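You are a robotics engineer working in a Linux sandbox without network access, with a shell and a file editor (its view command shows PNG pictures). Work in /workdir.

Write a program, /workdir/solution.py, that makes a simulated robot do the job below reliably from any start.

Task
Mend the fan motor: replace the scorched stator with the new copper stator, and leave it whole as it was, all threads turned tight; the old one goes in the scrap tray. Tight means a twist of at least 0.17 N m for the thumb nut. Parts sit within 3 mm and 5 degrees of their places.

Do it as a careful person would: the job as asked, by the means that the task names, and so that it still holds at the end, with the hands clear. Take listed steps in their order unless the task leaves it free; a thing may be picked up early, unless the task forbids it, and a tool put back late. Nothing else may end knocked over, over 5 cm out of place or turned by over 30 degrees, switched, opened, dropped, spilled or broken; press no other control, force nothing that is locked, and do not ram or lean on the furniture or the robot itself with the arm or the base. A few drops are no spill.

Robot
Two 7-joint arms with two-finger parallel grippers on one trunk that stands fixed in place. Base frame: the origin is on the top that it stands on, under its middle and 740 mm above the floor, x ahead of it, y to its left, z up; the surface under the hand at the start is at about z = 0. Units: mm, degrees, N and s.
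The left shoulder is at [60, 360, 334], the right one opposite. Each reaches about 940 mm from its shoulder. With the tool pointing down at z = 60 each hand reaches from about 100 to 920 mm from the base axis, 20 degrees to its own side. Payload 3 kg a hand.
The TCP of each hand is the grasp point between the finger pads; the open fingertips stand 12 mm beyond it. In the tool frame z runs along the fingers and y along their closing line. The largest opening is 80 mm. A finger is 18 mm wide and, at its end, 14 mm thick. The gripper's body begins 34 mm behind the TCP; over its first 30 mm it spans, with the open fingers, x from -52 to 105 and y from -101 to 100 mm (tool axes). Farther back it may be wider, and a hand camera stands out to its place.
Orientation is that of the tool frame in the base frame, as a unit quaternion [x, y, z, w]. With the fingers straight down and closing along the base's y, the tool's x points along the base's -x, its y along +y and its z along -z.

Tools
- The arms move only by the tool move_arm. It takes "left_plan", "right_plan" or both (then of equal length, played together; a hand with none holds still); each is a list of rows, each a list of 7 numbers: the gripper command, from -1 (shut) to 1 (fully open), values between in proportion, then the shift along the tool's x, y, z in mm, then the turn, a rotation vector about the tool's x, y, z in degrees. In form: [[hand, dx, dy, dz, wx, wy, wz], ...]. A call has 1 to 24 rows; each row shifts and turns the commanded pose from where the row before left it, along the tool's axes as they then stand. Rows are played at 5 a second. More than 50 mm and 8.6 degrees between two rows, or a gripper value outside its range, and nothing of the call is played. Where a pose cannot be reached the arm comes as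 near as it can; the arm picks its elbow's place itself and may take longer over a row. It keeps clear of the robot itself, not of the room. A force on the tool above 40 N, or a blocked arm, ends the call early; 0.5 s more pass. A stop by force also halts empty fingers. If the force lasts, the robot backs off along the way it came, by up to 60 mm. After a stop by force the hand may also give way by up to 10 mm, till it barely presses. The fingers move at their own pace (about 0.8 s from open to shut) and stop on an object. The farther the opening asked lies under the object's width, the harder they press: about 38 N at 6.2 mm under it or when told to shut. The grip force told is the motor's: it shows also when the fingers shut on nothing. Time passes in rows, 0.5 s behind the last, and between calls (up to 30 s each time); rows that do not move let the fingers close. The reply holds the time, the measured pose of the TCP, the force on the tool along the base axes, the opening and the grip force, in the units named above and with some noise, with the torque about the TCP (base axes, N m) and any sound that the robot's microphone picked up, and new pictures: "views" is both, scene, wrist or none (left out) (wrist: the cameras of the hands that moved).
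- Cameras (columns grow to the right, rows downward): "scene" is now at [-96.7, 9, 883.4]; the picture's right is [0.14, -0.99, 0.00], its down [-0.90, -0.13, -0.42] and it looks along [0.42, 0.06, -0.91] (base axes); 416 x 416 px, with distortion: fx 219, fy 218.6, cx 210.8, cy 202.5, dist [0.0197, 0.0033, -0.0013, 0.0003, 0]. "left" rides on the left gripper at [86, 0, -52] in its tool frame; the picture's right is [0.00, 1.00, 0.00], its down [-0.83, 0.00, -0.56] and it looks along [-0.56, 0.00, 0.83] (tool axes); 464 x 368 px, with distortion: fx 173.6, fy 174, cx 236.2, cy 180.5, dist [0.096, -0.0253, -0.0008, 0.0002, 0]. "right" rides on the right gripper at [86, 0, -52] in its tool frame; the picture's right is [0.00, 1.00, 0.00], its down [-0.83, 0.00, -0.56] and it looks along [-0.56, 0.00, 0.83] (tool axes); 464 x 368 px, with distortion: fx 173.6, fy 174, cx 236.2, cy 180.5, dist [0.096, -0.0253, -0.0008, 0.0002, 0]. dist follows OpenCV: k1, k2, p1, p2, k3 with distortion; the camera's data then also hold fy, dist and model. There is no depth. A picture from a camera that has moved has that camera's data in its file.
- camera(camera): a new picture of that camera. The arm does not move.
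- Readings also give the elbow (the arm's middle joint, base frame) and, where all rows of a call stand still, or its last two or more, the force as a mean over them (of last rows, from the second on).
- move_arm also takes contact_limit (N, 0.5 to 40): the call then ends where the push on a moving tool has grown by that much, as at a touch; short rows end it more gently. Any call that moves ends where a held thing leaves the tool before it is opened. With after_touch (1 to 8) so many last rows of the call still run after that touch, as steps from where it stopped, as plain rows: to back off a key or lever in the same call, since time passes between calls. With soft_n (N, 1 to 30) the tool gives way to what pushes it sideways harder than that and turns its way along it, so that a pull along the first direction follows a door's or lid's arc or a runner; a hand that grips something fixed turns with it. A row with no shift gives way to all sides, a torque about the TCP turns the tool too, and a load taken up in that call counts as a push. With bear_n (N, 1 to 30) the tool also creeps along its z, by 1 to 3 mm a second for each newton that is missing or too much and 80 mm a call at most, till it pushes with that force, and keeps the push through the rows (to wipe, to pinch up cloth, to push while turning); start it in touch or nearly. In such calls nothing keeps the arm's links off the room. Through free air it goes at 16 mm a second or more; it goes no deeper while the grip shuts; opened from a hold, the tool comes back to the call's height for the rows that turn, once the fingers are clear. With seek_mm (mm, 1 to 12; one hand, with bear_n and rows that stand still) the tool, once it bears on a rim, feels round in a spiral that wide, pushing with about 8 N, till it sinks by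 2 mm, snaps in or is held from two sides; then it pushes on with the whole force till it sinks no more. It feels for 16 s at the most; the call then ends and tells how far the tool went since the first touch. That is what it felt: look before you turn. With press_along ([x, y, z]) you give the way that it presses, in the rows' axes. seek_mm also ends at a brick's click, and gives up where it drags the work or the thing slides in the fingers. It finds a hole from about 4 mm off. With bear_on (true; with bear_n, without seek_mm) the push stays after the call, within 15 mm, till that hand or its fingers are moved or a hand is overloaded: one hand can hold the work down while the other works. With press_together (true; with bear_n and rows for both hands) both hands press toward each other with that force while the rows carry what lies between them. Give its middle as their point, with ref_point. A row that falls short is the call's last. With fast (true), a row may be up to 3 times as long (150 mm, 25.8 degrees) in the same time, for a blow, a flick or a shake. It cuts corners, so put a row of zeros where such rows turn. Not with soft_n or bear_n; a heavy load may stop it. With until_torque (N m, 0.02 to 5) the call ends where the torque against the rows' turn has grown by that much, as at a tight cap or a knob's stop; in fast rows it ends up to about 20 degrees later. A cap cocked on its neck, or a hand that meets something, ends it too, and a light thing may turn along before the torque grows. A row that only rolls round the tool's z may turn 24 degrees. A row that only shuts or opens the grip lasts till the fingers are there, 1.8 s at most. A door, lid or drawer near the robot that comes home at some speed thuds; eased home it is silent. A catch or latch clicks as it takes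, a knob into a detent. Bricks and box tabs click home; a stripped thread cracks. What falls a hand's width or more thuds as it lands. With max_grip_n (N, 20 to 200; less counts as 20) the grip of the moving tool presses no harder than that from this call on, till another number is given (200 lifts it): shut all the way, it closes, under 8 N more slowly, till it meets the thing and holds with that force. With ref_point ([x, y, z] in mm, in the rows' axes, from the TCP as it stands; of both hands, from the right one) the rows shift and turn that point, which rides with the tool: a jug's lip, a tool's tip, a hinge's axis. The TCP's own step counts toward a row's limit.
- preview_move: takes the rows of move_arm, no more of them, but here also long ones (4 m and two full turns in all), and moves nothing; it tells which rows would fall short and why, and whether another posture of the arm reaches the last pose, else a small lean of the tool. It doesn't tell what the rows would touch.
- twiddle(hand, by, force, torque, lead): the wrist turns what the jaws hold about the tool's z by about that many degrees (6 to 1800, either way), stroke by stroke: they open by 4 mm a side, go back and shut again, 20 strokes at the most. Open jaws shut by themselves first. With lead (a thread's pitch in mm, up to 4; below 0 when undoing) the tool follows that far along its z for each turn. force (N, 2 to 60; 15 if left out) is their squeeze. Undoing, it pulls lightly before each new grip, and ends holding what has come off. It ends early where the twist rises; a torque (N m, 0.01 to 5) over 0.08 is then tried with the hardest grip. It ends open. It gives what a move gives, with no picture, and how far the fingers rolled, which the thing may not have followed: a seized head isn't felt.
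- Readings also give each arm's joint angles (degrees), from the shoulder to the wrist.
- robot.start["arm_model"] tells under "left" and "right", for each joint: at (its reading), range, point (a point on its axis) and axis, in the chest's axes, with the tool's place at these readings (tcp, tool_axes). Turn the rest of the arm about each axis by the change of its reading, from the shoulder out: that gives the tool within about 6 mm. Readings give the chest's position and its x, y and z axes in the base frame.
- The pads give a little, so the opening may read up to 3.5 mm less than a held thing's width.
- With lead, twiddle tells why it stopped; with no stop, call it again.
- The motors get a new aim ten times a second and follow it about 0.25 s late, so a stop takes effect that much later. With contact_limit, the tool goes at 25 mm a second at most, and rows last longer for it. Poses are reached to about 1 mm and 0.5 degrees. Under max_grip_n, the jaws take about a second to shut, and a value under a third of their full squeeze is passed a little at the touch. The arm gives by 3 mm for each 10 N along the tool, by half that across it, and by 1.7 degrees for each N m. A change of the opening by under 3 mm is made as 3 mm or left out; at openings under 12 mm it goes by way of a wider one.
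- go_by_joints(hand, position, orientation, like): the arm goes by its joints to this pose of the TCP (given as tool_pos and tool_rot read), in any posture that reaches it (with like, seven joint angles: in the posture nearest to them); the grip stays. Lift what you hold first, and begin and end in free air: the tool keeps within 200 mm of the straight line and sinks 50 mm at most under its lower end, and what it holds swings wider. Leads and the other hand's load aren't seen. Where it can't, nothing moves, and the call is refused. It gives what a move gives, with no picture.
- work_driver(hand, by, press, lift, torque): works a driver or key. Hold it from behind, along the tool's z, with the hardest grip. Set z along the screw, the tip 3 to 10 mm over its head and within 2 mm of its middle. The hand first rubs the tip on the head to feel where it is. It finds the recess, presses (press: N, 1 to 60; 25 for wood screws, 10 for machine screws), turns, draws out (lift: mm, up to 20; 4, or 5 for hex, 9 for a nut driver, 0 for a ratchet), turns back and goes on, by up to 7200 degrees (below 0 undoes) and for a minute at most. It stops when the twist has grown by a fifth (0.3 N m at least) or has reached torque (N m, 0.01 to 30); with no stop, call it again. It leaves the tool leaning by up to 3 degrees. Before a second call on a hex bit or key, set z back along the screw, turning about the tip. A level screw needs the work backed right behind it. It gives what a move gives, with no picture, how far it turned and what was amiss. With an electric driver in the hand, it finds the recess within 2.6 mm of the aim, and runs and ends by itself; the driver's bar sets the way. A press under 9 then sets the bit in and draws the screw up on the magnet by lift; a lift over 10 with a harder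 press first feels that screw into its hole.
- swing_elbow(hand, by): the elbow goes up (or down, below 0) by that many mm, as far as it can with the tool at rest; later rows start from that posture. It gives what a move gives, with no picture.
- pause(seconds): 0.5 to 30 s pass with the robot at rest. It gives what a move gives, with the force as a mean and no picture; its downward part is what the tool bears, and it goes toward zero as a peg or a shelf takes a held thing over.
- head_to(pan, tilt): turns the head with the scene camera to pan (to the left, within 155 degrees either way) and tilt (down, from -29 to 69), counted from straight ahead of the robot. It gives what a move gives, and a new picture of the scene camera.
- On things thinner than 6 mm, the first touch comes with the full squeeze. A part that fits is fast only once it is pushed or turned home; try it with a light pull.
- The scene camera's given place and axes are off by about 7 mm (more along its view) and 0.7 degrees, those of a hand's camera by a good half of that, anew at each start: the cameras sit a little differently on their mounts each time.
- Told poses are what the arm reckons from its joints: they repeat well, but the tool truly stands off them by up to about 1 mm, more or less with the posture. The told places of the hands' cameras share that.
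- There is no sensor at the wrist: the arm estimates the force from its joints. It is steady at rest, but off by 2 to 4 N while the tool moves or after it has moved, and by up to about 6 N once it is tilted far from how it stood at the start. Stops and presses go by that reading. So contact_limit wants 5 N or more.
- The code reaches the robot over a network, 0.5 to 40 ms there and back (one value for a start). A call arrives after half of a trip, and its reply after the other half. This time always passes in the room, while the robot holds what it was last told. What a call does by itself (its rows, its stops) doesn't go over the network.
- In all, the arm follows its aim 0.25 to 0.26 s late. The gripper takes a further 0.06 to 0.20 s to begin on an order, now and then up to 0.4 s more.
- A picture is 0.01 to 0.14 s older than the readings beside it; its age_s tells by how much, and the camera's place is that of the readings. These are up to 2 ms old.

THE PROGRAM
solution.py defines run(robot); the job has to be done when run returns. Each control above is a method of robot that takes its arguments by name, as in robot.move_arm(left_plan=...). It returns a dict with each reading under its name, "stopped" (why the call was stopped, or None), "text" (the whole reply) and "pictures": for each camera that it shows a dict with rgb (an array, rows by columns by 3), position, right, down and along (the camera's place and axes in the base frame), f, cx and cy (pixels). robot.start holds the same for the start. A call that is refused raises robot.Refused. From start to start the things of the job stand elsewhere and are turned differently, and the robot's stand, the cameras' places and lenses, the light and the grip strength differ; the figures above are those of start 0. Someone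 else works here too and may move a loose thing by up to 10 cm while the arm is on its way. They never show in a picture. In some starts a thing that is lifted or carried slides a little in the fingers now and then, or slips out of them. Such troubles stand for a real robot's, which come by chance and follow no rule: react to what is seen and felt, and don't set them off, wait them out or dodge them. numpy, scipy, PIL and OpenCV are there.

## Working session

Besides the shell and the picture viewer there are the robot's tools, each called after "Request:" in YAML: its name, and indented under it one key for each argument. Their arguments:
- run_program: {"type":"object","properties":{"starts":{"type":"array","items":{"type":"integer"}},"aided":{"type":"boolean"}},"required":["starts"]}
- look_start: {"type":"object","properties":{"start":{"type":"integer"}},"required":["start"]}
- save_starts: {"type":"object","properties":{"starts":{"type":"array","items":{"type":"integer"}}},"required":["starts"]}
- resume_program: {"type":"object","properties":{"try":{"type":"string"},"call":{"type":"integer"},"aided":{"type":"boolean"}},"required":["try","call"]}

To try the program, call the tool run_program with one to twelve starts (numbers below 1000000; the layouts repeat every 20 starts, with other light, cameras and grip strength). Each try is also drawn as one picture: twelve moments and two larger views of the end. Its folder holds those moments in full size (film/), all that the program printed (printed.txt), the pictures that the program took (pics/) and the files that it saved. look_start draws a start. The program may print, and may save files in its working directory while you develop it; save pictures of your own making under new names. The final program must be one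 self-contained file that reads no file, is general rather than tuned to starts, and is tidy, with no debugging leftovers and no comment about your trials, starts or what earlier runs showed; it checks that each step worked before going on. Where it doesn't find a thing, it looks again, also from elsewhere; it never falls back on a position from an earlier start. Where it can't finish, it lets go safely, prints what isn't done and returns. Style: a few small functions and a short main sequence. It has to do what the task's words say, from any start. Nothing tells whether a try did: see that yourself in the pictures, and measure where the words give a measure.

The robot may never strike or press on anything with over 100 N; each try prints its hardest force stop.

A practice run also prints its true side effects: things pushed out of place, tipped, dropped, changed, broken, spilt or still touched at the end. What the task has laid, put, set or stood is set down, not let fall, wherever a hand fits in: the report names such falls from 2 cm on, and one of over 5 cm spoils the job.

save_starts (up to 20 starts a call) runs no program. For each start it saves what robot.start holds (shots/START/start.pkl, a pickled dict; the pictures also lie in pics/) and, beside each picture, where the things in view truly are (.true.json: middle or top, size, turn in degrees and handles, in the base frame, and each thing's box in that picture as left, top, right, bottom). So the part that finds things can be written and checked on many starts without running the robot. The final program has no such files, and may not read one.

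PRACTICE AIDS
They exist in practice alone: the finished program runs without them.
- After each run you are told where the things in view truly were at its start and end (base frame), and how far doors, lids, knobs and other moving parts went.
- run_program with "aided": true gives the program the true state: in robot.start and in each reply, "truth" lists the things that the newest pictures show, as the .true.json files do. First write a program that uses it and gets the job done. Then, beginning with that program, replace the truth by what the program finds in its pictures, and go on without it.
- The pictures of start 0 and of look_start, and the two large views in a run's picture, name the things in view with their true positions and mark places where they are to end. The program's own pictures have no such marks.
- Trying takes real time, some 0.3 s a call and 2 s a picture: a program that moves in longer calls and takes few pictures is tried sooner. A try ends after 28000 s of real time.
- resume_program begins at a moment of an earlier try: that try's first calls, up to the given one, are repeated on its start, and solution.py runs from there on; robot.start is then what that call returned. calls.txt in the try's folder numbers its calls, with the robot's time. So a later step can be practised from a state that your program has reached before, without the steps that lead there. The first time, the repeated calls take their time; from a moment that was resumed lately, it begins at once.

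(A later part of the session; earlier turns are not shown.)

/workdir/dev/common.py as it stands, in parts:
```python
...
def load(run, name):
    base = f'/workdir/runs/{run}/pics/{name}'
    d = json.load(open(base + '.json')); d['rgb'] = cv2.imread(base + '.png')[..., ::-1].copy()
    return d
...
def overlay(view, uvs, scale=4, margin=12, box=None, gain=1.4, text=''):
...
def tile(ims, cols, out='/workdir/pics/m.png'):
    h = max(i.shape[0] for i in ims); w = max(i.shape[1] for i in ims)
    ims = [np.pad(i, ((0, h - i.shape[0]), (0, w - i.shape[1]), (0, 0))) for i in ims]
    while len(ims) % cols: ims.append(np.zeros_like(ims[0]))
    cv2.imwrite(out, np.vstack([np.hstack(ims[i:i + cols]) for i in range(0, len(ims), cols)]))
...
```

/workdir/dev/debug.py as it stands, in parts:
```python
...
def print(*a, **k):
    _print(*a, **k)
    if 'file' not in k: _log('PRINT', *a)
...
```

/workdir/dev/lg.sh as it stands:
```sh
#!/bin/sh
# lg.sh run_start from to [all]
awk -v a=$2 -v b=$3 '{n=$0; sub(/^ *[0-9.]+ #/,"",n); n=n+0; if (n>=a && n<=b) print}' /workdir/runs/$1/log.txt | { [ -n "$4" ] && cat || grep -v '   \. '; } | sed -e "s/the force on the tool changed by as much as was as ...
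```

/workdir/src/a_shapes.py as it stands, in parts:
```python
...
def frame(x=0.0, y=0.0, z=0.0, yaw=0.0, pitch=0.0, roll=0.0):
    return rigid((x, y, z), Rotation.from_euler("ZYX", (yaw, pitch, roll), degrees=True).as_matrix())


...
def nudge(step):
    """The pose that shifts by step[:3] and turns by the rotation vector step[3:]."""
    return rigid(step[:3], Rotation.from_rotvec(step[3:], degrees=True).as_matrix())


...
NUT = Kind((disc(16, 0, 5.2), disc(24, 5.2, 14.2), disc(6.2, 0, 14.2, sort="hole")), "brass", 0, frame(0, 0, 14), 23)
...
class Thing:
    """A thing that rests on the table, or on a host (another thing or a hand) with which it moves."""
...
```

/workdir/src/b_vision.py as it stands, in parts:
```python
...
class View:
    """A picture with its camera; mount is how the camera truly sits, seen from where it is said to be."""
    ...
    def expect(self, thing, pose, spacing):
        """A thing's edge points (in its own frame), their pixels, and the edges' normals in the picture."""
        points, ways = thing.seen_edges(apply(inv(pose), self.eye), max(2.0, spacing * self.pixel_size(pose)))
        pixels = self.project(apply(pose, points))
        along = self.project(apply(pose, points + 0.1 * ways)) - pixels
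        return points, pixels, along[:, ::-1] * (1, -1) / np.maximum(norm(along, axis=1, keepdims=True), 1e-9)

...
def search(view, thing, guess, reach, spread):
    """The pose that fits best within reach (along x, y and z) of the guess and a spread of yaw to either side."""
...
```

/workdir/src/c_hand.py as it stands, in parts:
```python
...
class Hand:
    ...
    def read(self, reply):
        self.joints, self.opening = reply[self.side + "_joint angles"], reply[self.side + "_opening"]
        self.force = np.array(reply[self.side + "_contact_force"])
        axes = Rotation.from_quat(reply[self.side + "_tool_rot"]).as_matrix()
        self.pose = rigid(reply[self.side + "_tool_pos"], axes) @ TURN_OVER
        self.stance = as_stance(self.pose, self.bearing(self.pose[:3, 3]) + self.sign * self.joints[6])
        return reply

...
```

```bash
cd /workdir && grep -n "blocked" runs/023_start2/log.txt | head -1 | cut -c1-40; dev/lg.sh 023_start2 205 222 all; echo; W=160 dev/lg.sh 023_start2 300 540
```

```text
336: 440.8 #272    . l move 14  [308.0, 
 331.2 #205 l move 1 [270.1 -0.3 400.1 -104.8 -0.1 0.2] o 80.0 F [-1.2 0.0 -1.2] Tz 0.05 q [58 -25 1 134 0 70 -45] 
 336.1 #206 l move 22 [326.4 27.1 153.7 143.5 -0.2 0.2] o 80.0 F [-2.2 -1.5 0.9] Tz 0.11 q [74 -1 -23 151 0 30 -164] 
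 336.9 #207 l move 1 pic [326.4 27.1 154.1 143.5 -0.1 0.1] o 80.0 F [-2.1 -1.5 1.0] Tz 0.12 q [74 -1 -23 151 0 30 -164] 
 336.9 #207 spot motor True [0.74 0.74] [323.4 31.4 -1.9 -61. ] err [-4.2 6. -1.9] yaw -1.0 tilt 0
 338.9 #208 l move 2 [326.9 26.5 174.6 143.5 -0.1 0.1] o 80.0 F [0.0 -0.3 -0.8] Tz -0.09 q [74 -4 -23 150 -3 33 -162] 
 341.2 #209 l move 9 [306.3 71.7 174.5 -156.5 -0.1 0.1] o 80.0 F [-0.8 -2.1 -0.3] Tz 0.08 q [68 -12 -20 159 -7 32 -101] 
 342.0 #210 l move 1 pic [306.3 71.6 174.4 -156.5 -0.1 0.1] o 80.0 F [-0.7 -2.2 -0.3] Tz 0.08 q [68 -12 -20 159 -7 32 -101] 
 342.0 #210 spot motor True [0.67 0.67] [319.4 24.6 -2.3 -60.6] err [-8.2 0.3 -2.3] yaw -0.6 tilt 0
 343.6 #211 l move 1 [306.3 71.6 174.4 -156.5 -0.1 0.1] o 80.0 F [-0.7 -2.0 -0.3] Tz 0.08 q [68 -12 -20 159 -7 32 -101] 
 345.9 #212 l move 9 [320.0 -34.3 149.4 -96.2 0.1 0.2] o 80.0 F [-0.5 -1.7 0.6] Tz 0.19 q [67 5 -11 142 1 31 -40] 
 346.7 #213 l move 1 pic [320.1 -34.0 149.6 -96.3 0.1 0.2] o 80.0 F [-0.5 -1.7 0.6] Tz 0.19 q [67 5 -11 142 1 31 -40] 
 346.7 #213 spot motor True [0.76 0.76] [323.7 19.9 -0.7 -60.6] err [-3.9 -4.8 -0.7] yaw -0.6 tilt 0
 349.2 #214 l move 2 [320.3 -34.5 174.8 -96.3 0.2 -0.0] o 80.0 F [-0.6 -1.9 -1.0] Tz 0.11 q [67 2 -10 142 0 35 -40] 
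 351.5 #215 l move 9 [357.2 65.3 174.6 -36.6 0.1 -0.0] o 80.0 F [-1.7 -1.2 2.0] Tz -0.17 q [58 -6 -14 152 -2 33 9] 
 352.3 #216 l move 1 pic [357.2 65.2 174.5 -36.7 0.1 -0.1] o 80.0 F [-1.7 -1.2 2.0] Tz -0.17 q [58 -5 -14 152 -2 33 9] 
 352.3 #216 spot motor True [0.73 0.72] [330. 18.3 -1.5 -60.9] err [ 2.3 -6.2 -1.6] yaw -0.9 tilt 0
 353.8 #217 l move 1 [357.1 65.1 174.5 -36.7 0.1 -0.1] o 80.0 F [-1.8 -1.2 1.9] Tz -0.17 q [58 -6 -14 152 -2 33 9] 
 356.1 #218 l move 9 [327.1 25.4 155.1 23.5 -0.3 0.3] o 80.0 F [-1.8 -0.9 1.3] Tz -0.02 q [56 -1 -5 150 0 30 75] 
 356.9 #219 l move 1 pic [326.6 25.4 154.9 23.4 -0.3 0.3] o 80.0 F [-2.5 -0.5 0.5] Tz -0.02 q [56 -1 -4 151 -1 30 75] 
 356.9 #219 spot motor True [0.65 0.65] [334.1 26.1 -1.6 -60.5] err [ 5.5 0.8 -1.6] yaw -0.5 tilt 0
 356.9 #219 mount left [ 0.94 -2.35 -3.97 0.61 0.5 0.01] err [-1. 0.5 0. ] yaw -0.4 tilt 0
 359.4 #220 l move 1 [326.6 25.4 154.9 23.4 -0.3 0.3] o 80.0 F [-2.4 -0.5 0.6] Tz -0.01 q [56 -1 -4 151 -1 30 75] 
 360.2 #221 l move 1 [326.6 25.4 154.9 23.4 -0.3 0.3] o 80.0 F [-2.4 -0.5 0.6] Tz -0.02 q [56 -1 -4 151 -1 30 75] 
 365.5 #222 l move 24 [330.5 19.1 154.7 -162.6 -0.1 0.3] o 80.0 F [-0.1 -2.1 -0.1] Tz 0.03 q [53 0 -2 149 0 30 -111] 

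 484.6 #300 lower True [ 0.6 0.3 -0.4 0.1 0.1 -0.1]
 487.5 #303 spot motor True [0.67] [326.7 25.9 0.5 -60.6] err [-1.3 0.9 0.5] yaw -0.6 tilt 0
 487.5 #303 STEP fit ['rotor' 'motor' 18.0 0] cpu 22
 493.1 #307 spot rotor block True [0.69] [308.1 169.3 -0.1 0.2] err [-1.9 0.3 -0.1] yaw 0.2 tilt 0
 497.0 #310 spot rotor block True [0.74] [307.9 169.4 0.3 0.2] err [-2.1 0.4 0.3] yaw 0.2 tilt 0
 499.7 #313 inhand rotor fit 0.68 seen [ -0.3 0.8 -85.6 -0. 0.6 -0. ] kept [ -0. 0. -85.5 0. 0. 0. ] err [-1.7 0.7 0.3] yaw 0.0 tilt 0
 505.0 #317 spot motor True [0.78] [327.2 25.1 -0. -60.8] err [-0.8 0.1 -0. ] yaw -0.8 tilt 0
 505.9 #318 inhand rotor fit 0.69 seen [ 0.3 0.5 -85.5 -0. 0.1 -0.1] kept [ -0. 0. -85.5 0. 0. 0. ] err [-1.1 1.3 0.2] yaw 0.0 tilt 0
 515.8 #322 lower True [ 0.2 0.3 0.3 0.3 -0. -0.3]
 518.6 #325 spot motor True [0.64] [326.8 25.6 0.1 -60.5] err [-1.2 0.6 0.1] yaw -0.5 tilt 0
 518.6 #325 STEP fit ['bracket' 'motor' 58.8 180] cpu 23
 524.0 #329 spot bracket True [0.84] [435.9 248. 0.5 149.7] err [-2.1 -0. -0.2] yaw -0.3 tilt 0
 527.9 #332 spot bracket True [0.76] [435.8 248.2 1. 149.7] err [-2.2 0.2 0.3] yaw -0.3 tilt 0
 531.1 #335 inhand bracket fit 0.76 seen [ -0.3 0.8 -35.8 0. 0.7 0. ] kept [ 0.2 0. -35.5 0. 0. 0. ] err [-2. 1.4 0.3] yaw -0.2 tilt 0
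 537.3 #339 spot motor True [0.76] [326.9 25.1 0.4 -60.5] err [-1.1 0.1 0.4] yaw -0.5 tilt 0
 538.2 #340 inhand bracket fit 0.69 seen [ -0.6 1.1 -35.8 0. 0.6 0.1] kept [ 0.2 0. -35.5 0. 0. 0. ] err [-1.1 1.9 0.9] yaw -0.3 tilt 0
 547.5 #344 lower True [ 0.2 0.7 -0.2 -0.1 -0. -0. ]
 550.7 #347 spot motor True [0.71] [326.8 24.4 -0.1 -60.5] err [-1.2 -0.6 -0.1] yaw -0.5 tilt 0
 550.7 #347 STEP screw_on ['thumb nut' -48.0] cpu 24
 556.2 #351 spot thumb nut True [0.92] [168.6 35.5 -0.2 160.1] err [-1.4 -0.5 -0.2] yaw 0.0 tilt 0
 566.0 #357 spot thumb nut True [0.87] [168.6 35.5 0.1 166.8] err [-1.4 -0.5 0.1] yaw 0.0 tilt 0
 568.8 #360 spot thumb nut True [0.89] [169. 35.7 0.1 164.2] err [-1. -0.3 0.1] yaw 0.0 tilt 0
 572.7 #363 spot thumb nut True [0.87] [168.8 35.8 0.4 157.8] err [-1.2 -0.2 0.4] yaw 0.0 tilt 0
 577.5 #367 spot thumb nut True [0.85] [169. 35.8 0.2 157.4] err [-1. -0.2 0.2] yaw 0.0 tilt 0
 581.4 #370 spot thumb nut True [0.86] [169.1 36. 0.6 152.1] err [-0.9 0. 0.6] yaw 0.0 tilt 0
 592.5 #377 spot thumb nut True [0.91] [168.4 35.3 -0.1 158. ] err [-1.6 -0.7 -0.1] yaw 0.0 tilt 0
 601.5 #383 spot thumb nut True [0.86] [168.9 35.6 0.1 150.7] err [-1.1 -0.4 0.1] yaw 0.0 tilt 0
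 601.5 #383 PRINT Trying again: I cannot get at the thumb nut.
 604.2 #386 spot thumb nut True [0.86] [168.9 35.7 0.1 158.3] err [-1.1 -0.3 0.1] yaw 0.0 tilt 0
 607.0 #389 spot thumb nut True [0.86] [168.9 35.4 0.1 162.6] err [-1.1 -0.6 0.1] yaw 0.0 tilt 0
 610.8 #392 spot thumb nut True [0.81] [169.7 38. 1.5 141.8] err [-0.3 2. 1.5] yaw 0.0 tilt 0
 616.1 #396 spot thumb nut True [0.9] [168.8 35.5 -0.1 139.2] err [-1.2 -0.5 -0.1] yaw 0.0 tilt 0
 620.1 #399 spot thumb nut True [0.87] [168.8 35.6 0.1 139.9] err [-1.2 -0.4 0.1] yaw 0.0 tilt 0
 622.8 #402 inhand thumb nut fit 0.90 seen [ 0.2 1.1 -14.9 -0. -0.1 0. ] kept [ -0.2 0. -14.4 0. 0. 0. ] err [-1. 0.8 0.1] yaw 0.0 tilt 0
 623.7 #403 range [-12. 223.]
 629.6 #406 spot motor True [0.67] [327. 25. 1. -60.6] err [-1. 0. 1.] yaw -0.6 tilt 0
 630.5 #407 inhand thumb nut fit 0.82 seen [ 1.9 -0.4 -15.6 0. -0.2 -0.1] kept [ -0.2 0. -14.4 0. 0. 0. ] err [-1. -0.6 -0.4] yaw 0.0 tilt 1
 635.6 #410 lower True [-0.8 0.6 -2. -0. 0.1 0.1]
 714.6 #453 STEP screw_on ['thumb nut' 48.0] cpu 25
 719.5 #457 spot thumb nut True [0.82] [168.3 100.2 0.4 167.3] err [0.3 1.2 0.4] yaw 0.0 tilt 0
 722.2 #460 spot thumb nut True [0.9] [166.9 99.2 0.1 174.2] err [-1.1 0.2 0.1] yaw 0.0 tilt 0
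 724.9 #463 spot thumb nut True [0.9] [167. 99.2 -0.1 166.5] err [-1. 0.2 -0.1] yaw 0.0 tilt 0
 727.7 #466 spot thumb nut True [0.9] [166.9 99.2 0. 172.8] err [-1.1 0.2 0. ] yaw 0.0 tilt 0
 730.4 #469 spot thumb nut True [0.91] [ 167.3 99.4 0.2 -176.7] err [-0.7 0.4 0.2] yaw 0.0 tilt 0
 733.1 #472 spot thumb nut True [0.9] [ 167.1 99.4 -0. -171.7] err [-0.9 0.4 -0. ] yaw 0.0 tilt 0
 737.0 #475 spot thumb nut True [0.87] [ 166.8 99.2 -0. -171.1] err [-1.2 0.2 -0. ] yaw 0.0 tilt 0
 739.7 #478 inhand thumb nut fit 0.91 seen [ -0. -0.4 -14.1 -0. 0.1 -0.2] kept [ 0.1 0. -14.2 0. 0. 0. ] err [-1.2 -0.6 -0. ] yaw 0.0 tilt 0
 740.7 #479 range [-23. 212.]
 745.3 #482 spot motor True [0.63] [326.9 25.4 0.2 -60.5] err [-1.1 -0.6 0.2] yaw -0.5 tilt 0
 746.2 #483 inhand thumb nut fit 0.81 seen [ 1.4 -0.3 -15. -0. 1.5 -0.1] kept [ 0.1 0. -14.2 0. 0. 0. ] err [-1.1 -0.2 -0.2] yaw 0.0 tilt 1
 750.4 #486 lower True [-0.6 0. 0.8 0.3 0.1 0.2]
 839.3 #532 END cpu 26
```

```bash
cd /workdir && W=160 dev/lg.sh 023_start5 235 440
```

```text
 374.1 #236 spot new stator True [0.64 0.64] [297.5 -18. -1.4 18.3] err [-0.5 1. -1.4] yaw 0.3 tilt 0
 377.1 #239 spot new stator True [0.68] [297.1 -18.4 -1.2 17.7] err [-0.9 0.6 -1.2] yaw -0.3 tilt 0
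 380.9 #242 spot new stator True [0.66] [297.1 -17.9 -0.8 17.5] err [-0.9 1.1 -0.8] yaw -0.5 tilt 0
 384.0 #245 inhand new stator fit 0.64 seen [ 12.9 0.3 -27.3 -0.2 -1.2 0.1] kept [ 10.2 0. -26.8 0. 0. 0. ] err [-1. 1. -0.8] yaw -0.3 tilt 0
 389.4 #249 spot motor True [0.81] [149.1 50.2 0.3 -79.3] err [-0.9 0.2 0.3] yaw -0.3 tilt 0
 390.2 #250 inhand new stator fit 0.66 seen [ 12.7 0.2 -27.5 -0.1 -1.3 0.1] kept [ 10.2 0. -26.8 0. 0. 0. ] err [-0.5 0.7 -0.6] yaw -0.2 tilt 0
 400.5 #254 lower True [ 0.2 0.7 -0.9 0.1 -0. -0. ]
 403.3 #257 spot motor True [0.7] [148.7 50.7 0.2 -79.4] err [-1.3 0.8 0.2] yaw -0.4 tilt 0
 403.3 #257 STEP fit ['rotor' 'motor' 18.0 0] cpu 19
 409.1 #261 spot rotor block True [0.71] [359.1 269.4 -0.1 -0.1] err [-0.9 -0.6 -0.1] yaw -0.1 tilt 0
 413.0 #264 spot rotor block True [0.77] [359.3 269.9 0.7 0.1] err [-0.7 -0.1 0.7] yaw 0.1 tilt 0
 415.6 #267 inhand rotor fit 0.74 seen [ 0.9 0.1 -86.6 0. 0.5 0.1] kept [ 0.2 0. -85.8 0. 0. 0. ] err [-0.5 0.1 0.7] yaw 0.0 tilt 0
 422.1 #271 spot motor True [0.75] [148.9 49.2 0.2 -79.4] err [-1.1 -0.8 0.2] yaw -0.4 tilt 0
 422.9 #272 inhand rotor fit 0.72 seen [ 1.1 0.6 -86.5 -0. 0.1 0.2] kept [ 0.2 0. -85.8 0. 0. 0. ] err [-0.4 -0.9 0.9] yaw 0.0 tilt 0
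 432.4 #276 lower True [-0.1 0.6 0.4 -0.1 0. -0.2]
 435.4 #279 spot motor True [0.69] [149. 50.2 0.2 -79.3] err [-1. 0.2 0.2] yaw -0.3 tilt 0
 435.4 #279 STEP fit ['bracket' 'motor' 58.8 180] cpu 19
 440.3 #283 spot bracket True [0.88] [223.9 235.8 -0.1 105.3] err [-1.1 -0.2 -0.8] yaw 0.3 tilt 0
 444.1 #286 spot bracket True [0.79] [223.6 236. 0.9 105.4] err [-1.4 0. 0.2] yaw 0.4 tilt 0
 447.3 #289 inhand bracket fit 0.81 seen [ -0.6 0.4 -36. -0. 0.6 0.1] kept [ -0.1 0. -35.4 0. 0. 0. ] err [-0.4 1.1 0.2] yaw 0.3 tilt 0
 452.9 #293 spot motor True [0.79] [149. 50. 0.3 -79.2] err [-1. -0. 0.3] yaw -0.2 tilt 0
 453.8 #294 inhand bracket fit 0.67 seen [ -0.2 0.2 -36. -0.1 0.5 -0. ] kept [ -0.1 0. -35.4 0. 0. 0. ] err [-0.9 0.2 0.1] yaw -0.3 tilt 0
 463.1 #298 lower True [ 0.5 0.3 -0. -0.1 -0. 0.2]
 466.0 #301 spot motor True [0.73] [149.1 50. 0. -79.3] err [-0.9 0. 0. ] yaw -0.3 tilt 0
 466.0 #301 STEP screw_on ['thumb nut' -48.0] cpu 20
 471.0 #305 spot thumb nut True [0.92] [297. 67.4 -0.2 88.4] err [ 0. -0.6 -0.2] yaw 0.0 tilt 0
 475.1 #308 spot thumb nut True [0.76] [299.9 64.8 1.8 138.9] err [ 2.9 -3.2 1.8] yaw 0.0 tilt 0
 479.9 #312 spot thumb nut True [0.92] [297. 67.5 -0.4 132.4] err [-0. -0.5 -0.4] yaw 0.0 tilt 0
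 482.6 #315 spot thumb nut True [0.92] [296.8 67.6 -0.4 137.9] err [-0.2 -0.4 -0.4] yaw 0.0 tilt 0
 485.2 #318 spot thumb nut True [0.91] [296.9 67.4 -0.3 132.6] err [-0.1 -0.6 -0.3] yaw 0.0 tilt 0
 487.9 #321 spot thumb nut True [0.92] [297. 67.3 -0.2 128. ] err [-0. -0.7 -0.2] yaw 0.0 tilt 0
 491.7 #324 spot thumb nut False [0.28 0.28] [297. 67.3 -0.2 128. ] err [-0. -0.7 -0.2] yaw 0.0 tilt 0
 497.9 #328 pick_out thumb nut True [0.87] [297. 66.3 -0. 0.9 0. 0. ] err [-0. -1.7 -0. ] yaw 0.0 tilt 0
 503.7 #332 spot thumb nut True [0.93] [297.1 67.4 -0.2 -3.7] err [ 0.1 -0.6 -0.2] yaw 0.0 tilt 0
 507.5 #335 spot thumb nut True [0.58] [298.7 65.8 0.2 52.4] err [ 1.7 -2.2 0.2] yaw 0.0 tilt 0
 509.5 #336 PRINT Trying again: I cannot get at the thumb nut.
 512.3 #339 spot thumb nut True [0.93] [297. 67.4 -0.1 53.7] err [-0. -0.6 -0.1] yaw 0.0 tilt 0
 516.1 #342 spot thumb nut True [0.5] [298.2 64.7 0.2 -65.2] err [ 1.2 -3.3 0.2] yaw 0.0 tilt 0
 520.7 #346 spot thumb nut True [0.92] [296.9 67.4 -0.2 -59.4] err [-0.1 -0.6 -0.2] yaw 0.0 tilt 0
 523.4 #349 spot thumb nut True [0.92] [297. 67. 0. -19.4] err [ 0. -1. 0.] yaw 0.0 tilt 0
 526.1 #352 spot thumb nut True [0.92] [296.9 67.4 -0.2 -14.7] err [-0.1 -0.6 -0.2] yaw 0.0 tilt 0
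 529.9 #355 spot thumb nut True [0.87] [296.8 67.4 0.2 -4.3] err [-0.2 -0.6 0.2] yaw 0.0 tilt 0
 534.7 #359 spot thumb nut True [0.93] [296.9 67.4 -0.3 0.1] err [-0.1 -0.6 -0.3] yaw 0.0 tilt 0
 538.6 #362 spot thumb nut True [0.89] [296.9 67.5 0.1 -3.7] err [-0.1 -0.5 0.1] yaw 0.0 tilt 0
 541.2 #365 inhand thumb nut fit 0.89 seen [ 1. 0.5 -15. 0. 0.1 0. ] kept [ 0.3 0. -14.4 0. 0. 0. ] err [ 0.1 -0.3 0.1] yaw 0.0 tilt 0
 542.2 #366 range [ 8. 243.]
 548.6 #369 spot motor True [0.73] [148.6 48.9 -0.1 -79.5] err [-1.4 -1.1 -0.1] yaw -0.5 tilt 0
 549.5 #370 inhand thumb nut fit 0.92 seen [ 1.9 -0.7 -14.9 -0. 1.5 -0. ] kept [ 0.3 0. -14.4 0. 0. 0. ] err [-0.3 -0.3 -0.6] yaw 0.0 tilt 0
 554.0 #373 lower True [ 0.5 1. -0.4 -0. -0.1 0.1]
 634.0 #416 PRINT Trying again: the right hand was stopped: stopped in row 4: the force on the tool passed its limit at 40 N (the readings are from after the st
 641.6 #423 spot motor True [0.63] [150.4 50. -0.4 -81. ] err [-0.6 -0. -0.4] yaw 0.0 tilt 0
 645.5 #426 spot motor True [0.56] [150.6 50.6 -0.3 -81. ] err [-0.4 0.6 -0.3] yaw 0.0 tilt 0
 648.3 #429 inhand thumb nut fit 0.74 seen [ 0.7 0.3 -21.3 0. -0.3 0.1] kept [ 0.4 0. -13.9 0. 0. 0. ] err [ 0.1 -0.1 6.5] yaw 0.0 tilt 0
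 649.3 #430 PRINT Trying again: the right hand fell short of [143. 98. 130. 54. -0. 0.].
 649.3 #430 range [ 7. 242.]
 650.5 #431 PRINT Trying again: the thumb nut slipped out of the fingers.
 650.5 #431 PRINT Trying again: the right hand has no room at [143. 98.].
 650.5 #431 PRINT Giving up: the right hand has no room at [143. 98.]. Not done: tighten a thumb nut; tighten a thumb nut.
 655.5 #433 END cpu 23
```

```bash
cd /workdir && W=170 dev/lg.sh 023_start5 373 417 all | grep -v "move 1 \["; echo;  W=170 dev/lg.sh 023_start2 410 453 all | grep -v "move 1 \[" | tail -14; dev/lg.sh 023_start2 266 274 all
```

```text
 554.0 #373 r move 3 cl [140.5 97.4 114.8 -117.7 -0.1 0.1] o 21.8 F [-0.2 -0.1 3.3] Tz 0.1 q [48 11 30 144 -13 26 -152] ["stopped in row 2: TOUCH
 554.0 #373 lower True [ 0.5 1. -0.4 -0. -0.1 0.1]
 557.5 #374 r move 10 {'bear_n': 4} [140.2 97.2 114.2 7.7 -0.1 -0.0] o 21.8 F [-0.8 4.1 2.2] Tz -0.06 q [75 9 4 144 -1 25 73] 
 561.3 #376 r move 10 [140.4 94.9 113.0 -117.2 0.1 -0.2] o 33.7 F [-0.2 -0.7 1.8] Tz -0.07 q [40 12 36 144 -16 26 -151] 
 562.3 #377 r move 1 grip [139.7 95.8 113.1 -117.3 0.1 -0.2] o 22.4 F [-1.6 1.0 1.7] Tz -0.04 q [41 12 36 144 -16 26 -150] 
 564.8 #378 r move 10 {'until_torque': 0.4} [141.1 97.3 112.6 7.1 -0.4 0.1] o 21.8 F [0.8 5.5 1.1] Tz -0.06 q [75 10 3 144 -2 25 74] 
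 568.7 #380 r move 10 [139.8 95.7 112.1 -117.2 0.2 -0.1] o 33.7 F [-1.0 -0.6 1.0] Tz -0.18 q [36 13 40 144 -19 26 -148] 
 569.6 #381 r move 1 grip [139.2 96.5 112.1 -117.3 0.3 -0.1] o 21.8 F [-2.7 1.5 0.1] Tz -0.2 q [37 13 40 144 -19 26 -148] 
 573.3 #382 r move 10 {'until_torque': 0.4} [140.6 97.5 111.6 7.6 -0.2 0.1] o 21.8 F [2.9 4.6 2.1] Tz 0.05 q [71 10 7 144 -3 25 75] 
 577.2 #384 r move 10 [140.2 95.5 112.0 -117.2 0.1 -0.1] o 33.7 F [-0.3 -0.4 0.4] Tz -0.04 q [35 13 41 144 -20 26 -148] 
 578.4 #385 r move 1 grip [139.1 96.3 112.1 -117.7 0.1 -0.1] o 22.1 F [-3.0 1.3 -0.1] Tz -0.04 q [35 13 41 144 -20 26 -147] 
 580.9 #386 r move 10 {'until_torque': 0.4} [140.8 97.3 111.1 7.2 -0.1 0.2] o 21.8 F [1.4 5.5 3.4] Tz -0.04 q [68 10 10 144 -4 25 76] 
 584.8 #388 r move 10 [139.7 95.0 111.0 -117.1 0.0 -0.3] o 33.7 F [0.1 -0.4 0.8] Tz -0.01 q [28 15 48 143 -25 27 -144] 
 585.9 #389 r move 1 grip [139.1 96.4 111.0 -117.7 -0.0 -0.4] o 21.8 F [-2.5 2.3 0.1] Tz -0.02 q [28 16 48 143 -25 27 -144] 
 588.4 #390 r move 10 {'until_torque': 0.4} [141.0 97.6 110.5 7.3 -0.0 0.2] o 21.8 F [2.3 3.1 3.3] Tz 0.02 q [65 10 14 144 -6 25 76] 
 592.3 #392 r move 10 [140.1 95.9 109.9 -117.3 0.1 0.1] o 33.7 F [0.7 0.3 1.2] Tz -0.09 q [26 17 49 143 -28 28 -142] 
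 593.4 #393 r move 1 grip [139.6 96.2 109.9 -117.7 0.2 -0.0] o 22.4 F [-2.0 2.1 1.1] Tz -0.11 q [26 17 49 143 -28 28 -141] 
 595.9 #394 r move 10 {'until_torque': 0.4} [141.6 96.9 109.3 7.3 -0.1 0.1] o 21.8 F [2.5 1.1 2.0] Tz -0.12 q [63 11 15 144 -6 25 77] 
 599.4 #396 r move 10 [139.8 95.1 109.6 -116.9 0.1 -0.1] o 33.7 F [0.8 -0.8 -1.5] Tz -0.06 q [25 17 50 143 -29 28 -142] 
 600.5 #397 r move 1 grip [139.3 95.8 109.8 -117.6 0.2 -0.1] o 22.4 F [-1.0 0.4 -0.5] Tz -0.04 q [25 17 50 143 -29 28 -141] 
 603.0 #398 r move 10 {'until_torque': 0.4} [141.2 97.0 109.1 7.3 -0.2 -0.0] o 21.8 F [0.9 4.6 0.0] Tz -0.16 q [63 11 15 144 -7 25 78] 
 606.9 #400 r move 10 [140.2 95.2 109.0 -117.3 0.1 -0.1] o 33.7 F [0.0 -0.3 1.8] Tz -0.1 q [21 19 54 143 -32 29 -139] 
 608.0 #401 r move 1 grip [139.4 95.9 109.1 -117.5 0.1 -0.1] o 22.4 F [-2.1 0.9 3.0] Tz -0.07 q [21 19 54 143 -32 29 -139] 
 610.6 #402 r move 10 {'until_torque': 0.4} [141.8 97.2 108.4 7.3 -0.0 0.2] o 21.8 F [3.6 4.3 -0.8] Tz -0.09 q [61 11 17 144 -7 24 78] 
 614.5 #404 r move 10 [139.5 95.3 108.0 -117.2 -0.2 0.0] o 33.7 F [0.6 -0.8 2.3] Tz -0.12 q [20 20 54 142 -34 29 -138] 
 615.4 #405 r move 1 grip [139.2 95.5 108.0 -117.3 -0.1 -0.1] o 22.4 F [-0.6 0.8 1.9] Tz -0.09 q [20 20 54 142 -34 29 -138] 
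 617.9 #406 r move 10 {'until_torque': 0.4} [140.9 96.9 107.4 7.1 0.1 0.1] o 21.8 F [3.7 4.5 0.8] Tz -0.01 q [61 11 17 144 -8 24 78] 
 621.8 #408 r move 10 [139.3 95.0 107.8 -116.9 -0.1 0.2] o 33.7 F [0.3 -1.3 -0.3] Tz -0.03 q [19 20 55 142 -35 30 -137] 
 622.7 #409 r move 1 grip [138.8 95.4 107.8 -117.5 0.0 0.2] o 22.4 F [-1.2 0.9 0.2] Tz -0.02 q [20 20 55 142 -35 30 -137] 
 625.0 #410 r move 10 {'until_torque': 0.4} [142.3 97.3 107.3 64.0 0.1 -0.1] o 22.1 F [-0.9 0.9 2.8] Tz 0.23 q [51 12 26 144 -13 25 25] ['stopped in row 9: the torque gre
 628.1 #412 r move 8 [139.5 96.7 108.6 -117.2 0.4 -0.0] o 34.0 F [0.1 -2.3 1.1] Tz -0.04 q [18 21 57 142 -37 30 -136] 
 629.2 #413 r move 1 grip [141.3 96.3 108.7 -117.3 0.4 0.1] o 22.1 F [2.8 -4.6 2.2] Tz 0.11 q [18 21 57 142 -37 30 -136] 
 631.8 #414 r move 10 {'until_torque': 0.4} [139.5 97.0 108.7 7.3 0.2 0.4] o 22.8 F [-1.8 0.7 2.7] Tz 0.25 q [58 11 19 144 -8 24 78] 
 634.0 #416 r move 10 [139.9 96.1 106.6 62.1 0.1 0.1] o 33.7 F [0.1 -0.9 0.7] Tz -0.03 q [50 12 27 144 -13 25 27] ['stopped in row 4: the force on the tool passed its lim
 634.0 #416 PRINT Trying again: the right hand was stopped: stopped in row 4: the force on the tool passed its limit at 40 N (the readings are from after the stop)

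 689.0 #437 r move 10 [304.2 66.5 110.4 -136.7 0.1 0.0] o 33.6 F [1.5 -0.2 2.6] Tz 0.1 q [64 13 -4 139 2 27 -164] ['hardest press of base trunk or arm so far: 181 N']
 690.0 #438 r move 1 grip [303.8 66.9 110.1 -137.3 0.1 0.0] o 22.4 F [-0.1 1.5 1.5] Tz 0.06 q [64 13 -4 139 2 27 -163] ['hardest press of base trunk or arm so far: 181 N'
 692.5 #439 r move 10 {'until_torque': 0.4} [303.7 67.6 109.7 -12.6 0.0 0.0] o 21.6 F [0.2 4.1 1.1] Tz 0.07 q [106 19 -43 137 27 30 53] ['hardest press of base trunk or a
 696.0 #441 r move 10 [303.7 66.7 109.2 -136.7 -0.3 0.4] o 33.6 F [1.8 0.3 1.4] Tz 0.06 q [64 14 -3 138 1 27 -164] ['hardest press of base trunk or arm so far: 181 N']
 697.0 #442 r move 1 grip [303.6 66.8 109.0 -137.4 -0.3 -0.1] o 22.8 F [-0.4 1.4 -0.1] Tz 0.1 q [64 14 -3 139 2 27 -164] ['hardest press of base trunk or arm so far: 181 
 699.5 #443 r move 10 {'until_torque': 0.4} [303.3 67.8 108.5 -12.9 -0.1 0.1] o 21.6 F [-1.3 3.5 0.5] Tz 0.06 q [106 20 -43 137 27 30 53] ['hardest press of base trunk or
 703.4 #445 r move 10 [303.5 66.7 109.2 -136.6 0.0 0.0] o 33.6 F [2.6 -0.8 0.9] Tz -0.08 q [65 13 -4 139 2 27 -164] ['hardest press of base trunk or arm so far: 181 N']
 704.4 #446 r move 1 grip [303.5 66.8 109.2 -137.3 0.0 0.0] o 22.6 F [1.6 0.4 1.2] Tz -0.06 q [65 13 -4 139 2 27 -164] ['hardest press of base trunk or arm so far: 181 N'
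 707.0 #447 r move 10 {'until_torque': 0.4} [303.9 66.9 108.8 59.3 -0.1 -0.1] o 21.6 F [0.3 0.5 2.5] Tz -0.11 q [92 16 -30 138 17 28 -11] ['hardest press of base trunk or
 710.0 #449 r move 7 [303.7 66.7 109.4 -136.5 0.1 0.1] o 33.6 F [1.1 -0.2 1.9] Tz -0.05 q [64 13 -4 139 1 26 -164] ['hardest press of base trunk or arm so far: 181 N']
 711.1 #450 r move 1 grip [303.7 67.0 109.6 -136.7 0.1 0.0] o 22.8 F [0.7 -0.6 1.2] Tz 0.02 q [64 13 -4 139 1 26 -164] ['hardest press of base trunk or arm so far: 181 N'
 712.3 #451 r move 10 {'until_torque': 0.4} [303.1 67.7 109.7 178.9 0.0 0.0] o 21.8 F [2.3 -1.0 0.7] Tz 0.29 q [68 14 -8 139 4 27 -121] ['hardest press of base trunk or a
 714.6 #453 r move 4 [302.7 67.1 154.1 178.4 0.0 0.0] o 33.6 F [1.7 1.8 0.0] Tz -0.21 q [68 7 -8 139 1 33 -119] ['hardest press of base trunk or arm so far: 181 N']
 714.6 #453 STEP screw_on ['thumb nut' 48.0] cpu 25
 431.9 #266 l move 10 cl [210.3 -37.3 26.8 -14.8 -0.1 -0.2] o 56.0 F [0.6 -3.8 -1.6] Tz 0.07 q [73 21 -3 149 6 9 49] ["stopped in row 10: TOUCH
 433.1 #267 l move 3 cl [210.2 -37.3 26.7 -14.8 -0.1 -0.2] o 56.0 F [-0.9 -0.3 -3.8] Tz 0.06 q [73 21 -3 149 6 9 49] ["stopped in row 3: TOUCH
 433.1 #267 lower True [ 0.1 0. -0.1 0.2 -0.1 -0.2]
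 434.0 #268 l move 1 [210.2 -37.5 26.8 -14.8 -0.1 -0.2] o 68.0 F [-2.2 -0.8 -0.1] Tz 0.09 q [73 21 -3 149 6 9 49] 
 435.2 #269 l move 3 [209.2 -37.4 71.9 -14.9 -0.1 -0.2] o 68.0 F [-1.4 -1.9 -0.5] Tz -0.15 q [75 12 -5 151 4 15 51] 
 435.9 #270 l move 1 pic [209.5 -37.5 71.8 -14.8 -0.1 -0.2] o 68.0 F [-1.3 -1.8 -0.4] Tz -0.15 q [75 12 -5 151 4 15 51] 
 435.9 #270 spot new stator True [0.73] [217.9 -39.5 -0.3 -15.3] err [-1.1 0.5 -0.3] yaw -0.3 tilt 0
 437.9 #271 l move 7 [209.6 -38.8 379.9 -14.8 -0.2 -0.1] o 68.0 F [-1.1 -0.9 -0.3] Tz -0.06 q [75 -23 -5 135 -2 67 56] 
 440.8 #272 l move 14 [308.0 318.6 484.4 -16.7 -0.2 -0.1] o 68.0 F [-1.9 -0.9 -2.0] Tz 0.06 q [59 -65 -25 139 -23 102 26] ['the left forearm leant on something up to 181 N' 'hardest press of
 440.8 #272 PRINT Trying again: the left hand was stopped: stopped in row 11: the arm was blocked (forearm on something outside)
 442.1 #273 l move 1 [308.0 318.5 484.5 -16.7 -0.2 -0.1] o 68.0 F [-1.7 -2.2 -2.0] Tz 0.05 q [59 -65 -25 139 -23 102 26] ['the left forearm leant on something up to 95 N' 'hardest press of b
 444.0 #274 l move 5 [309.3 323.7 486.1 -16.7 -0.1 0.1] o 68.0 F [-1.3 -0.7 -1.2] Tz -0.06 q [55 -64 -24 139 -22 101 23] ['the left forearm leant on something up to 45 N' 'hardest press of b
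 444.0 #274 PRINT Trying again: the left hand was stopped: stopped in row 2: the arm was blocked
```

```bash
cd /workdir && W=230 dev/lg.sh 023_start5 410 418 all; cat >> dev/common.py <<'E'
import re
def pic_of_call(run, n):
    """name of the picture taken in debug call #n"""
    lines=[l for l in open(f'/workdir/runs/{run}/log.txt') if "'views': 'wrist'" in l]
    k=[int(re.search(r'#(\d+)',l).group(1)) for l in lines].index(n)
    names=sorted((f.split('/')[-1][:-4] for f in glob.glob(f'/workdir/runs/{run}/pics/*.png') if 'scene' not in f and '/000_' not in f), key=lambda s:int(s.split('_')[0]))
    return names[k]
def mount_of(run, side='right'):
    l=[l for l in open(f'/workdir/runs/{run}/log.txt') if 'mount '+side in l][-1]
    return nudge(np.array(l.split('[')[1].split(']')[0].split(),float))
E
cat > dev/t10.py <<'E'
exec(open('/workdir/dev/common.py').read())
run='023_start5'; ims=[]
for n,pos in ((305,(297,67.4)),(308,(297,67.4)),(324,(297,67.4)),(335,(297,67.4)),(342,(297,67.4)),(362,(297,67.4))):
    v=View(load(run,pic_of_call(run,n)),mount_of(run)); t=Thing('n',NUT,None,frame(*pos))
    uv=v.expect(t,t.pose,3)[1]
    c=uv.mean(0).astype(int)
    ims.append(overlay(v,[uv],6,box=(c[0]-50,c[1]-36,c[0]+50,c[1]+36),text=str(n)))
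tile(ims,3)
E
python3 dev/t10.py
```

```text
 625.0 #410 r move 10 {'until_torque': 0.4} [142.3 97.3 107.3 64.0 0.1 -0.1] o 22.1 F [-0.9 0.9 2.8] Tz 0.23 q [51 12 26 144 -13 25 25] ['stopped in row 9: the torque grew by the amount asked
 626.0 #411 r move 1 [142.5 97.3 107.3 63.5 -0.1 0.5] o 34.0 F [0.3 -0.5 3.3] Tz -0.02 q [51 12 26 144 -12 24 25] 
 628.1 #412 r move 8 [139.5 96.7 108.6 -117.2 0.4 -0.0] o 34.0 F [0.1 -2.3 1.1] Tz -0.04 q [18 21 57 142 -37 30 -136] 
 629.2 #413 r move 1 grip [141.3 96.3 108.7 -117.3 0.4 0.1] o 22.1 F [2.8 -4.6 2.2] Tz 0.11 q [18 21 57 142 -37 30 -136] 
 631.8 #414 r move 10 {'until_torque': 0.4} [139.5 97.0 108.7 7.3 0.2 0.4] o 22.8 F [-1.8 0.7 2.7] Tz 0.25 q [58 11 19 144 -8 24 78] 
 632.8 #415 r move 1 [139.9 96.1 107.3 7.3 0.2 0.4] o 33.7 F [0.0 -0.3 2.0] Tz 0.08 q [58 11 19 144 -8 24 78] 
 634.0 #416 r move 10 [139.9 96.1 106.6 62.1 0.1 0.1] o 33.7 F [0.1 -0.9 0.7] Tz -0.03 q [50 12 27 144 -13 25 27] ['stopped in row 4: the force on the tool passed its limit at 40 N (the readings are from after the stop)
 634.0 #416 PRINT Trying again: the right hand was stopped: stopped in row 4: the force on the tool passed its limit at 40 N (the readings are from after the stop)
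 635.0 #417 r move 1 [140.0 96.1 106.6 62.1 0.0 0.0] o 44.5 F [0.0 -0.9 0.5] Tz -0.02 q [50 12 27 144 -13 25 27] 
 636.3 #418 r move 4 [139.2 96.5 169.5 62.1 0.0 0.0] o 44.5 F [-0.4 -1.3 -0.3] Tz -0.16 q [47 1 32 144 -1 34 19] 
```

View /workdir/pics/m.png

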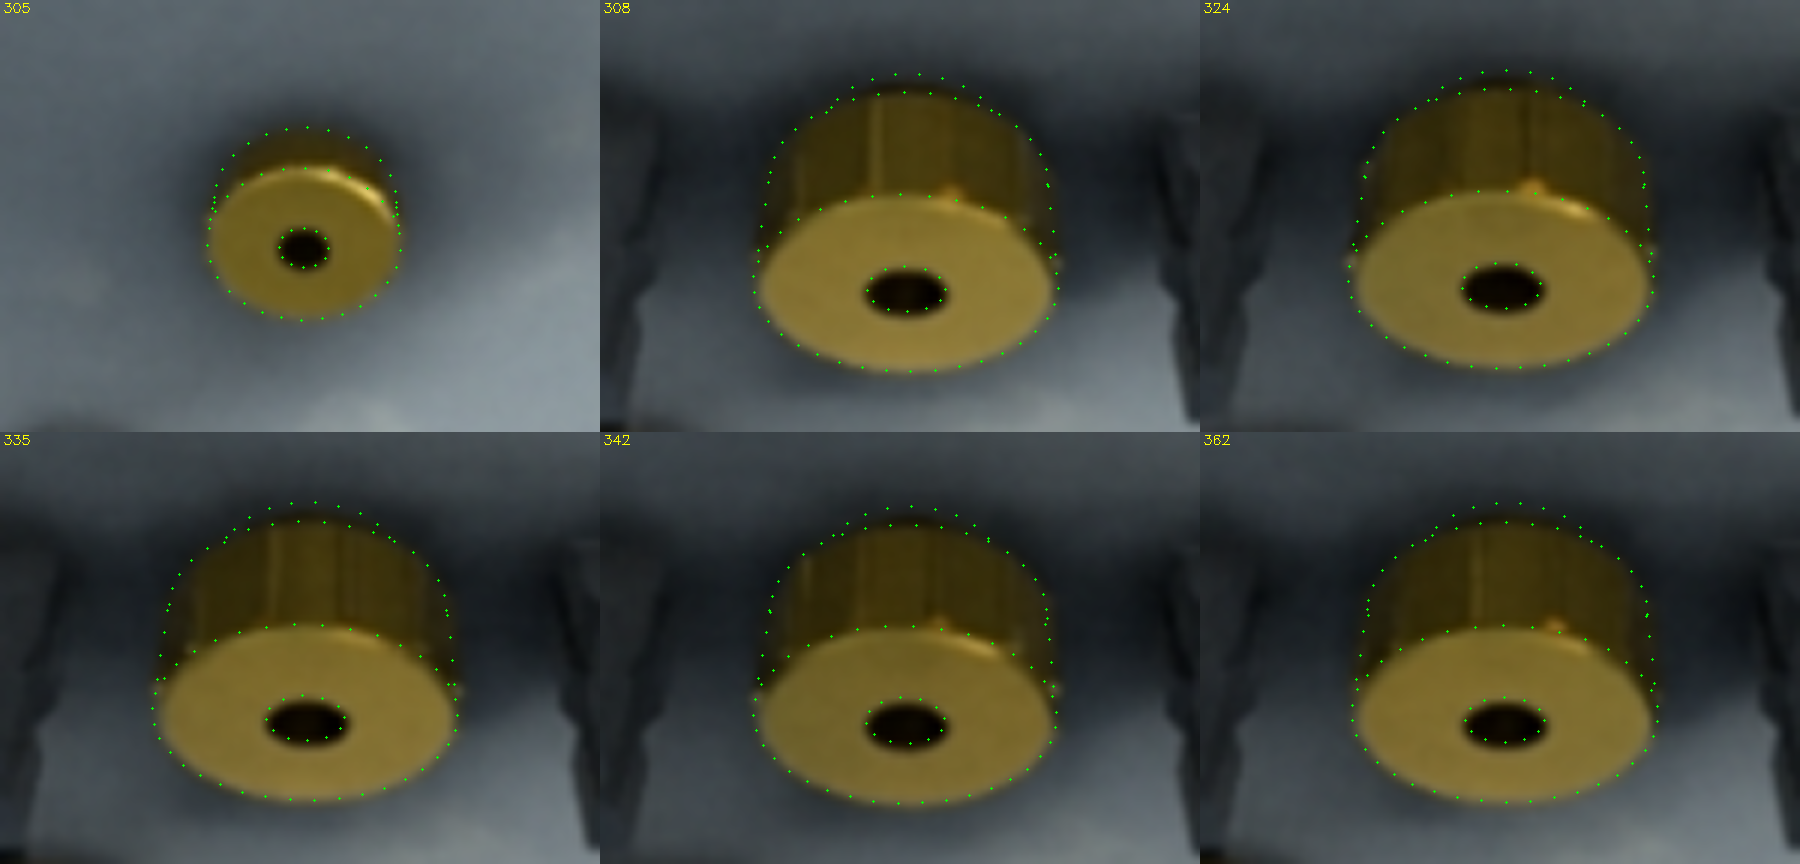

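```bash
cd /workdir && W=200 dev/lg.sh 023_start19 5 48 all | grep -v "move 1 \[" | grep -v pic | cut -c1-230 | head -36; python3 - <<'E'
import pickle,numpy as np
P=[pickle.load(open(f'/workdir/shots/{s}/start.pkl','rb')) for s in range(20)]
for side in ('left','right'):
    a=np.array([p[side+'_tool_pos'] for p in P]); print(side,a.min(0),a.max(0))
E
```

```text
 13.0 #6 survey right [('leaflet' [480.0 159.0 2.0]) ('scrap tray' [239.0 -118.0 0.0]) ('motor' [47.0 166.0 -19.0]) ('rotor block' [308.0 319.0 1.0]) ('new stator' [148.0 3.0 -50.0])]
 13.0 #6 STEP unscrew ['thumb nut'] cpu 2
 15.7 #7 r go_b 0 {'hand': 'right'} [270.1 -0.8 400.2 104.7 0.0 -0.2] o 80.1 F [0.9 -0.5 1.6] Tz -0.21 q [57 -25 1 134 0 70 -45] 
 20.5 #9 r move 14 [94.4 154.6 194.2 76.5 0.0 0.2] o 80.1 F [-0.5 -2.4 2.9] Tz 0.08 q [60 6 25 133 -4 40 12] 
 22.2 #10 r move 6 [95.0 154.1 400.5 76.5 -0.1 0.3] o 80.1 F [0.0 0.8 0.4] Tz -0.27 q [58 -9 25 117 4 70 6] 
 23.5 #11 r go_b 0 {'hand': 'right'} [95.1 154.2 400.1 76.5 0.0 0.2] o 80.1 F [-0.5 0.8 1.4] Tz -0.1 q [83 -8 2 117 0 70 9] 
 25.2 #12 r move 6 [96.2 153.8 194.1 76.5 -0.1 -0.1] o 80.1 F [0.6 -0.5 2.4] Tz -0.02 q [81 6 5 133 -1 40 10] 
 26.0 #13 spot motor True [0.63 0.63] [ 48.9 169.9 -5.5 -18.5] err [ 1.7 2.7 -5.5] yaw 0.5 tilt 0
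 32.8 #15 r move 17 [61.9 118.0 193.8 -163.7 -0.0 0.1] o 80.1 F [1.4 1.3 0.8] Tz -0.07 q [2 12 86 140 -19 40 -92] 
 35.7 #20 spot motor True [0.68 0.68] [ 41.7 166.7 -6.1 -18.5] err [-5.1 -0.5 -6.1] yaw 0.5 tilt 0
 35.7 #20 PRINT Trying again: the right hand's camera does not show the motor well.
 41.2 #22 r move 17 [90.4 155.6 193.5 77.2 0.2 0.1] o 80.1 F [-0.9 -0.5 1.4] Tz -0.05 q [32 10 54 132 -13 41 18] 
 44.2 #24 r go_b 0 {'hand': 'right'} [90.3 155.4 209.8 77.2 0.1 -0.2] o 80.1 F [0.4 0.7 0.5] Tz -0.14 q [81 4 4 132 0 43 10] 
 45.6 #26 spot motor True [0.62 0.63] [ 48.5 170.2 -5.7 -18.3] err [ 1.5 3. -5.7] yaw 0.7 tilt 0
 51.4 #28 r move 17 [67.1 130.5 193.8 159.9 -0.2 -0.3] o 80.1 F [0.6 0.4 1.1] Tz -0.05 q [20 6 67 138 -9 39 -64] ['right hand out of reach approached as far as the arm can: row 12 (row 12: the arm wou
 51.4 #28 PRINT Trying again: the right hand fell short of [ 56. 119. 194. 197. 0. 0.].
 55.2 #30 r move 13 [97.0 158.8 193.9 76.1 0.4 0.2] o 80.1 F [-0.1 -1.2 0.7] Tz -0.13 q [35 10 50 132 -12 42 18] 
 58.1 #32 r go_b 0 {'hand': 'right'} [97.5 158.3 210.1 76.2 0.0 0.3] o 80.1 F [0.7 0.0 0.8] Tz -0.02 q [85 4 0 132 0 43 9] 
 59.6 #34 spot motor True [0.65] [ 48.7 170. -5.6 -18.4] err [ 1.7 2.8 -5.6] yaw 0.6 tilt 0
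 63.4 #36 r move 17 [72.6 133.4 193.6 160.4 0.1 -0.0] o 80.1 F [0.2 0.0 1.1] Tz -0.22 q [80 3 8 137 0 39 -71] ['right hand out of reach approached as far as the arm can: row 12 (row 12: the arm would 
 63.4 #36 PRINT Trying again: the right hand fell short of [ 62. 122. 194. 196. 0. 0.].
 67.3 #38 r move 13 [97.7 157.7 194.4 76.1 0.2 0.1] o 80.1 F [-0.9 -2.2 2.5] Tz -0.06 q [80 6 5 132 0 40 10] 
 68.0 #39 spot motor True [0.65] [ 48.7 170. -5.5 -18.5] err [ 1.6 2.8 -5.5] yaw 0.5 tilt 0
 71.8 #41 r move 17 [73.1 132.1 194.0 161.4 0.1 -0.0] o 80.1 F [0.7 1.1 1.3] Tz -0.03 q [75 2 13 138 -1 39 -71] ['right hand out of reach approached as far as the arm can: row 12 (row 12: the arm woul
 71.8 #41 PRINT Trying again: the right hand fell short of [ 63. 122. 194. 196. 0. 0.].
 75.7 #43 r move 13 [97.0 158.1 194.2 76.2 0.1 0.1] o 80.1 F [-1.1 -0.9 1.6] Tz 0.01 q [75 6 10 132 -1 40 11] 
 76.4 #44 spot motor True [0.65] [ 48.5 170.2 -5.6 -18.5] err [ 1.3 3. -5.6] yaw 0.5 tilt 0
 80.2 #46 r move 17 [72.6 132.7 194.3 160.8 -0.0 -0.1] o 80.1 F [0.4 -0.4 0.9] Tz -0.12 q [70 2 17 137 -1 39 -71] ['right hand out of reach approached as far as the arm can: row 12 (row 12: the arm wo
 80.2 #46 PRINT Trying again: the right hand fell short of [ 63. 122. 194. 196. 0. 0.].
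 84.1 #48 r move 13 [97.2 158.2 194.1 76.4 0.1 0.1] o 80.1 F [-0.6 -0.1 1.1] Tz -0.08 q [71 6 14 132 -2 40 11] 
left [366.4  71.3 263.2] [623.7 512.8 372.5]
right [ 441.9 -372.8  265.3] [618.3  75.7 367.2]
```

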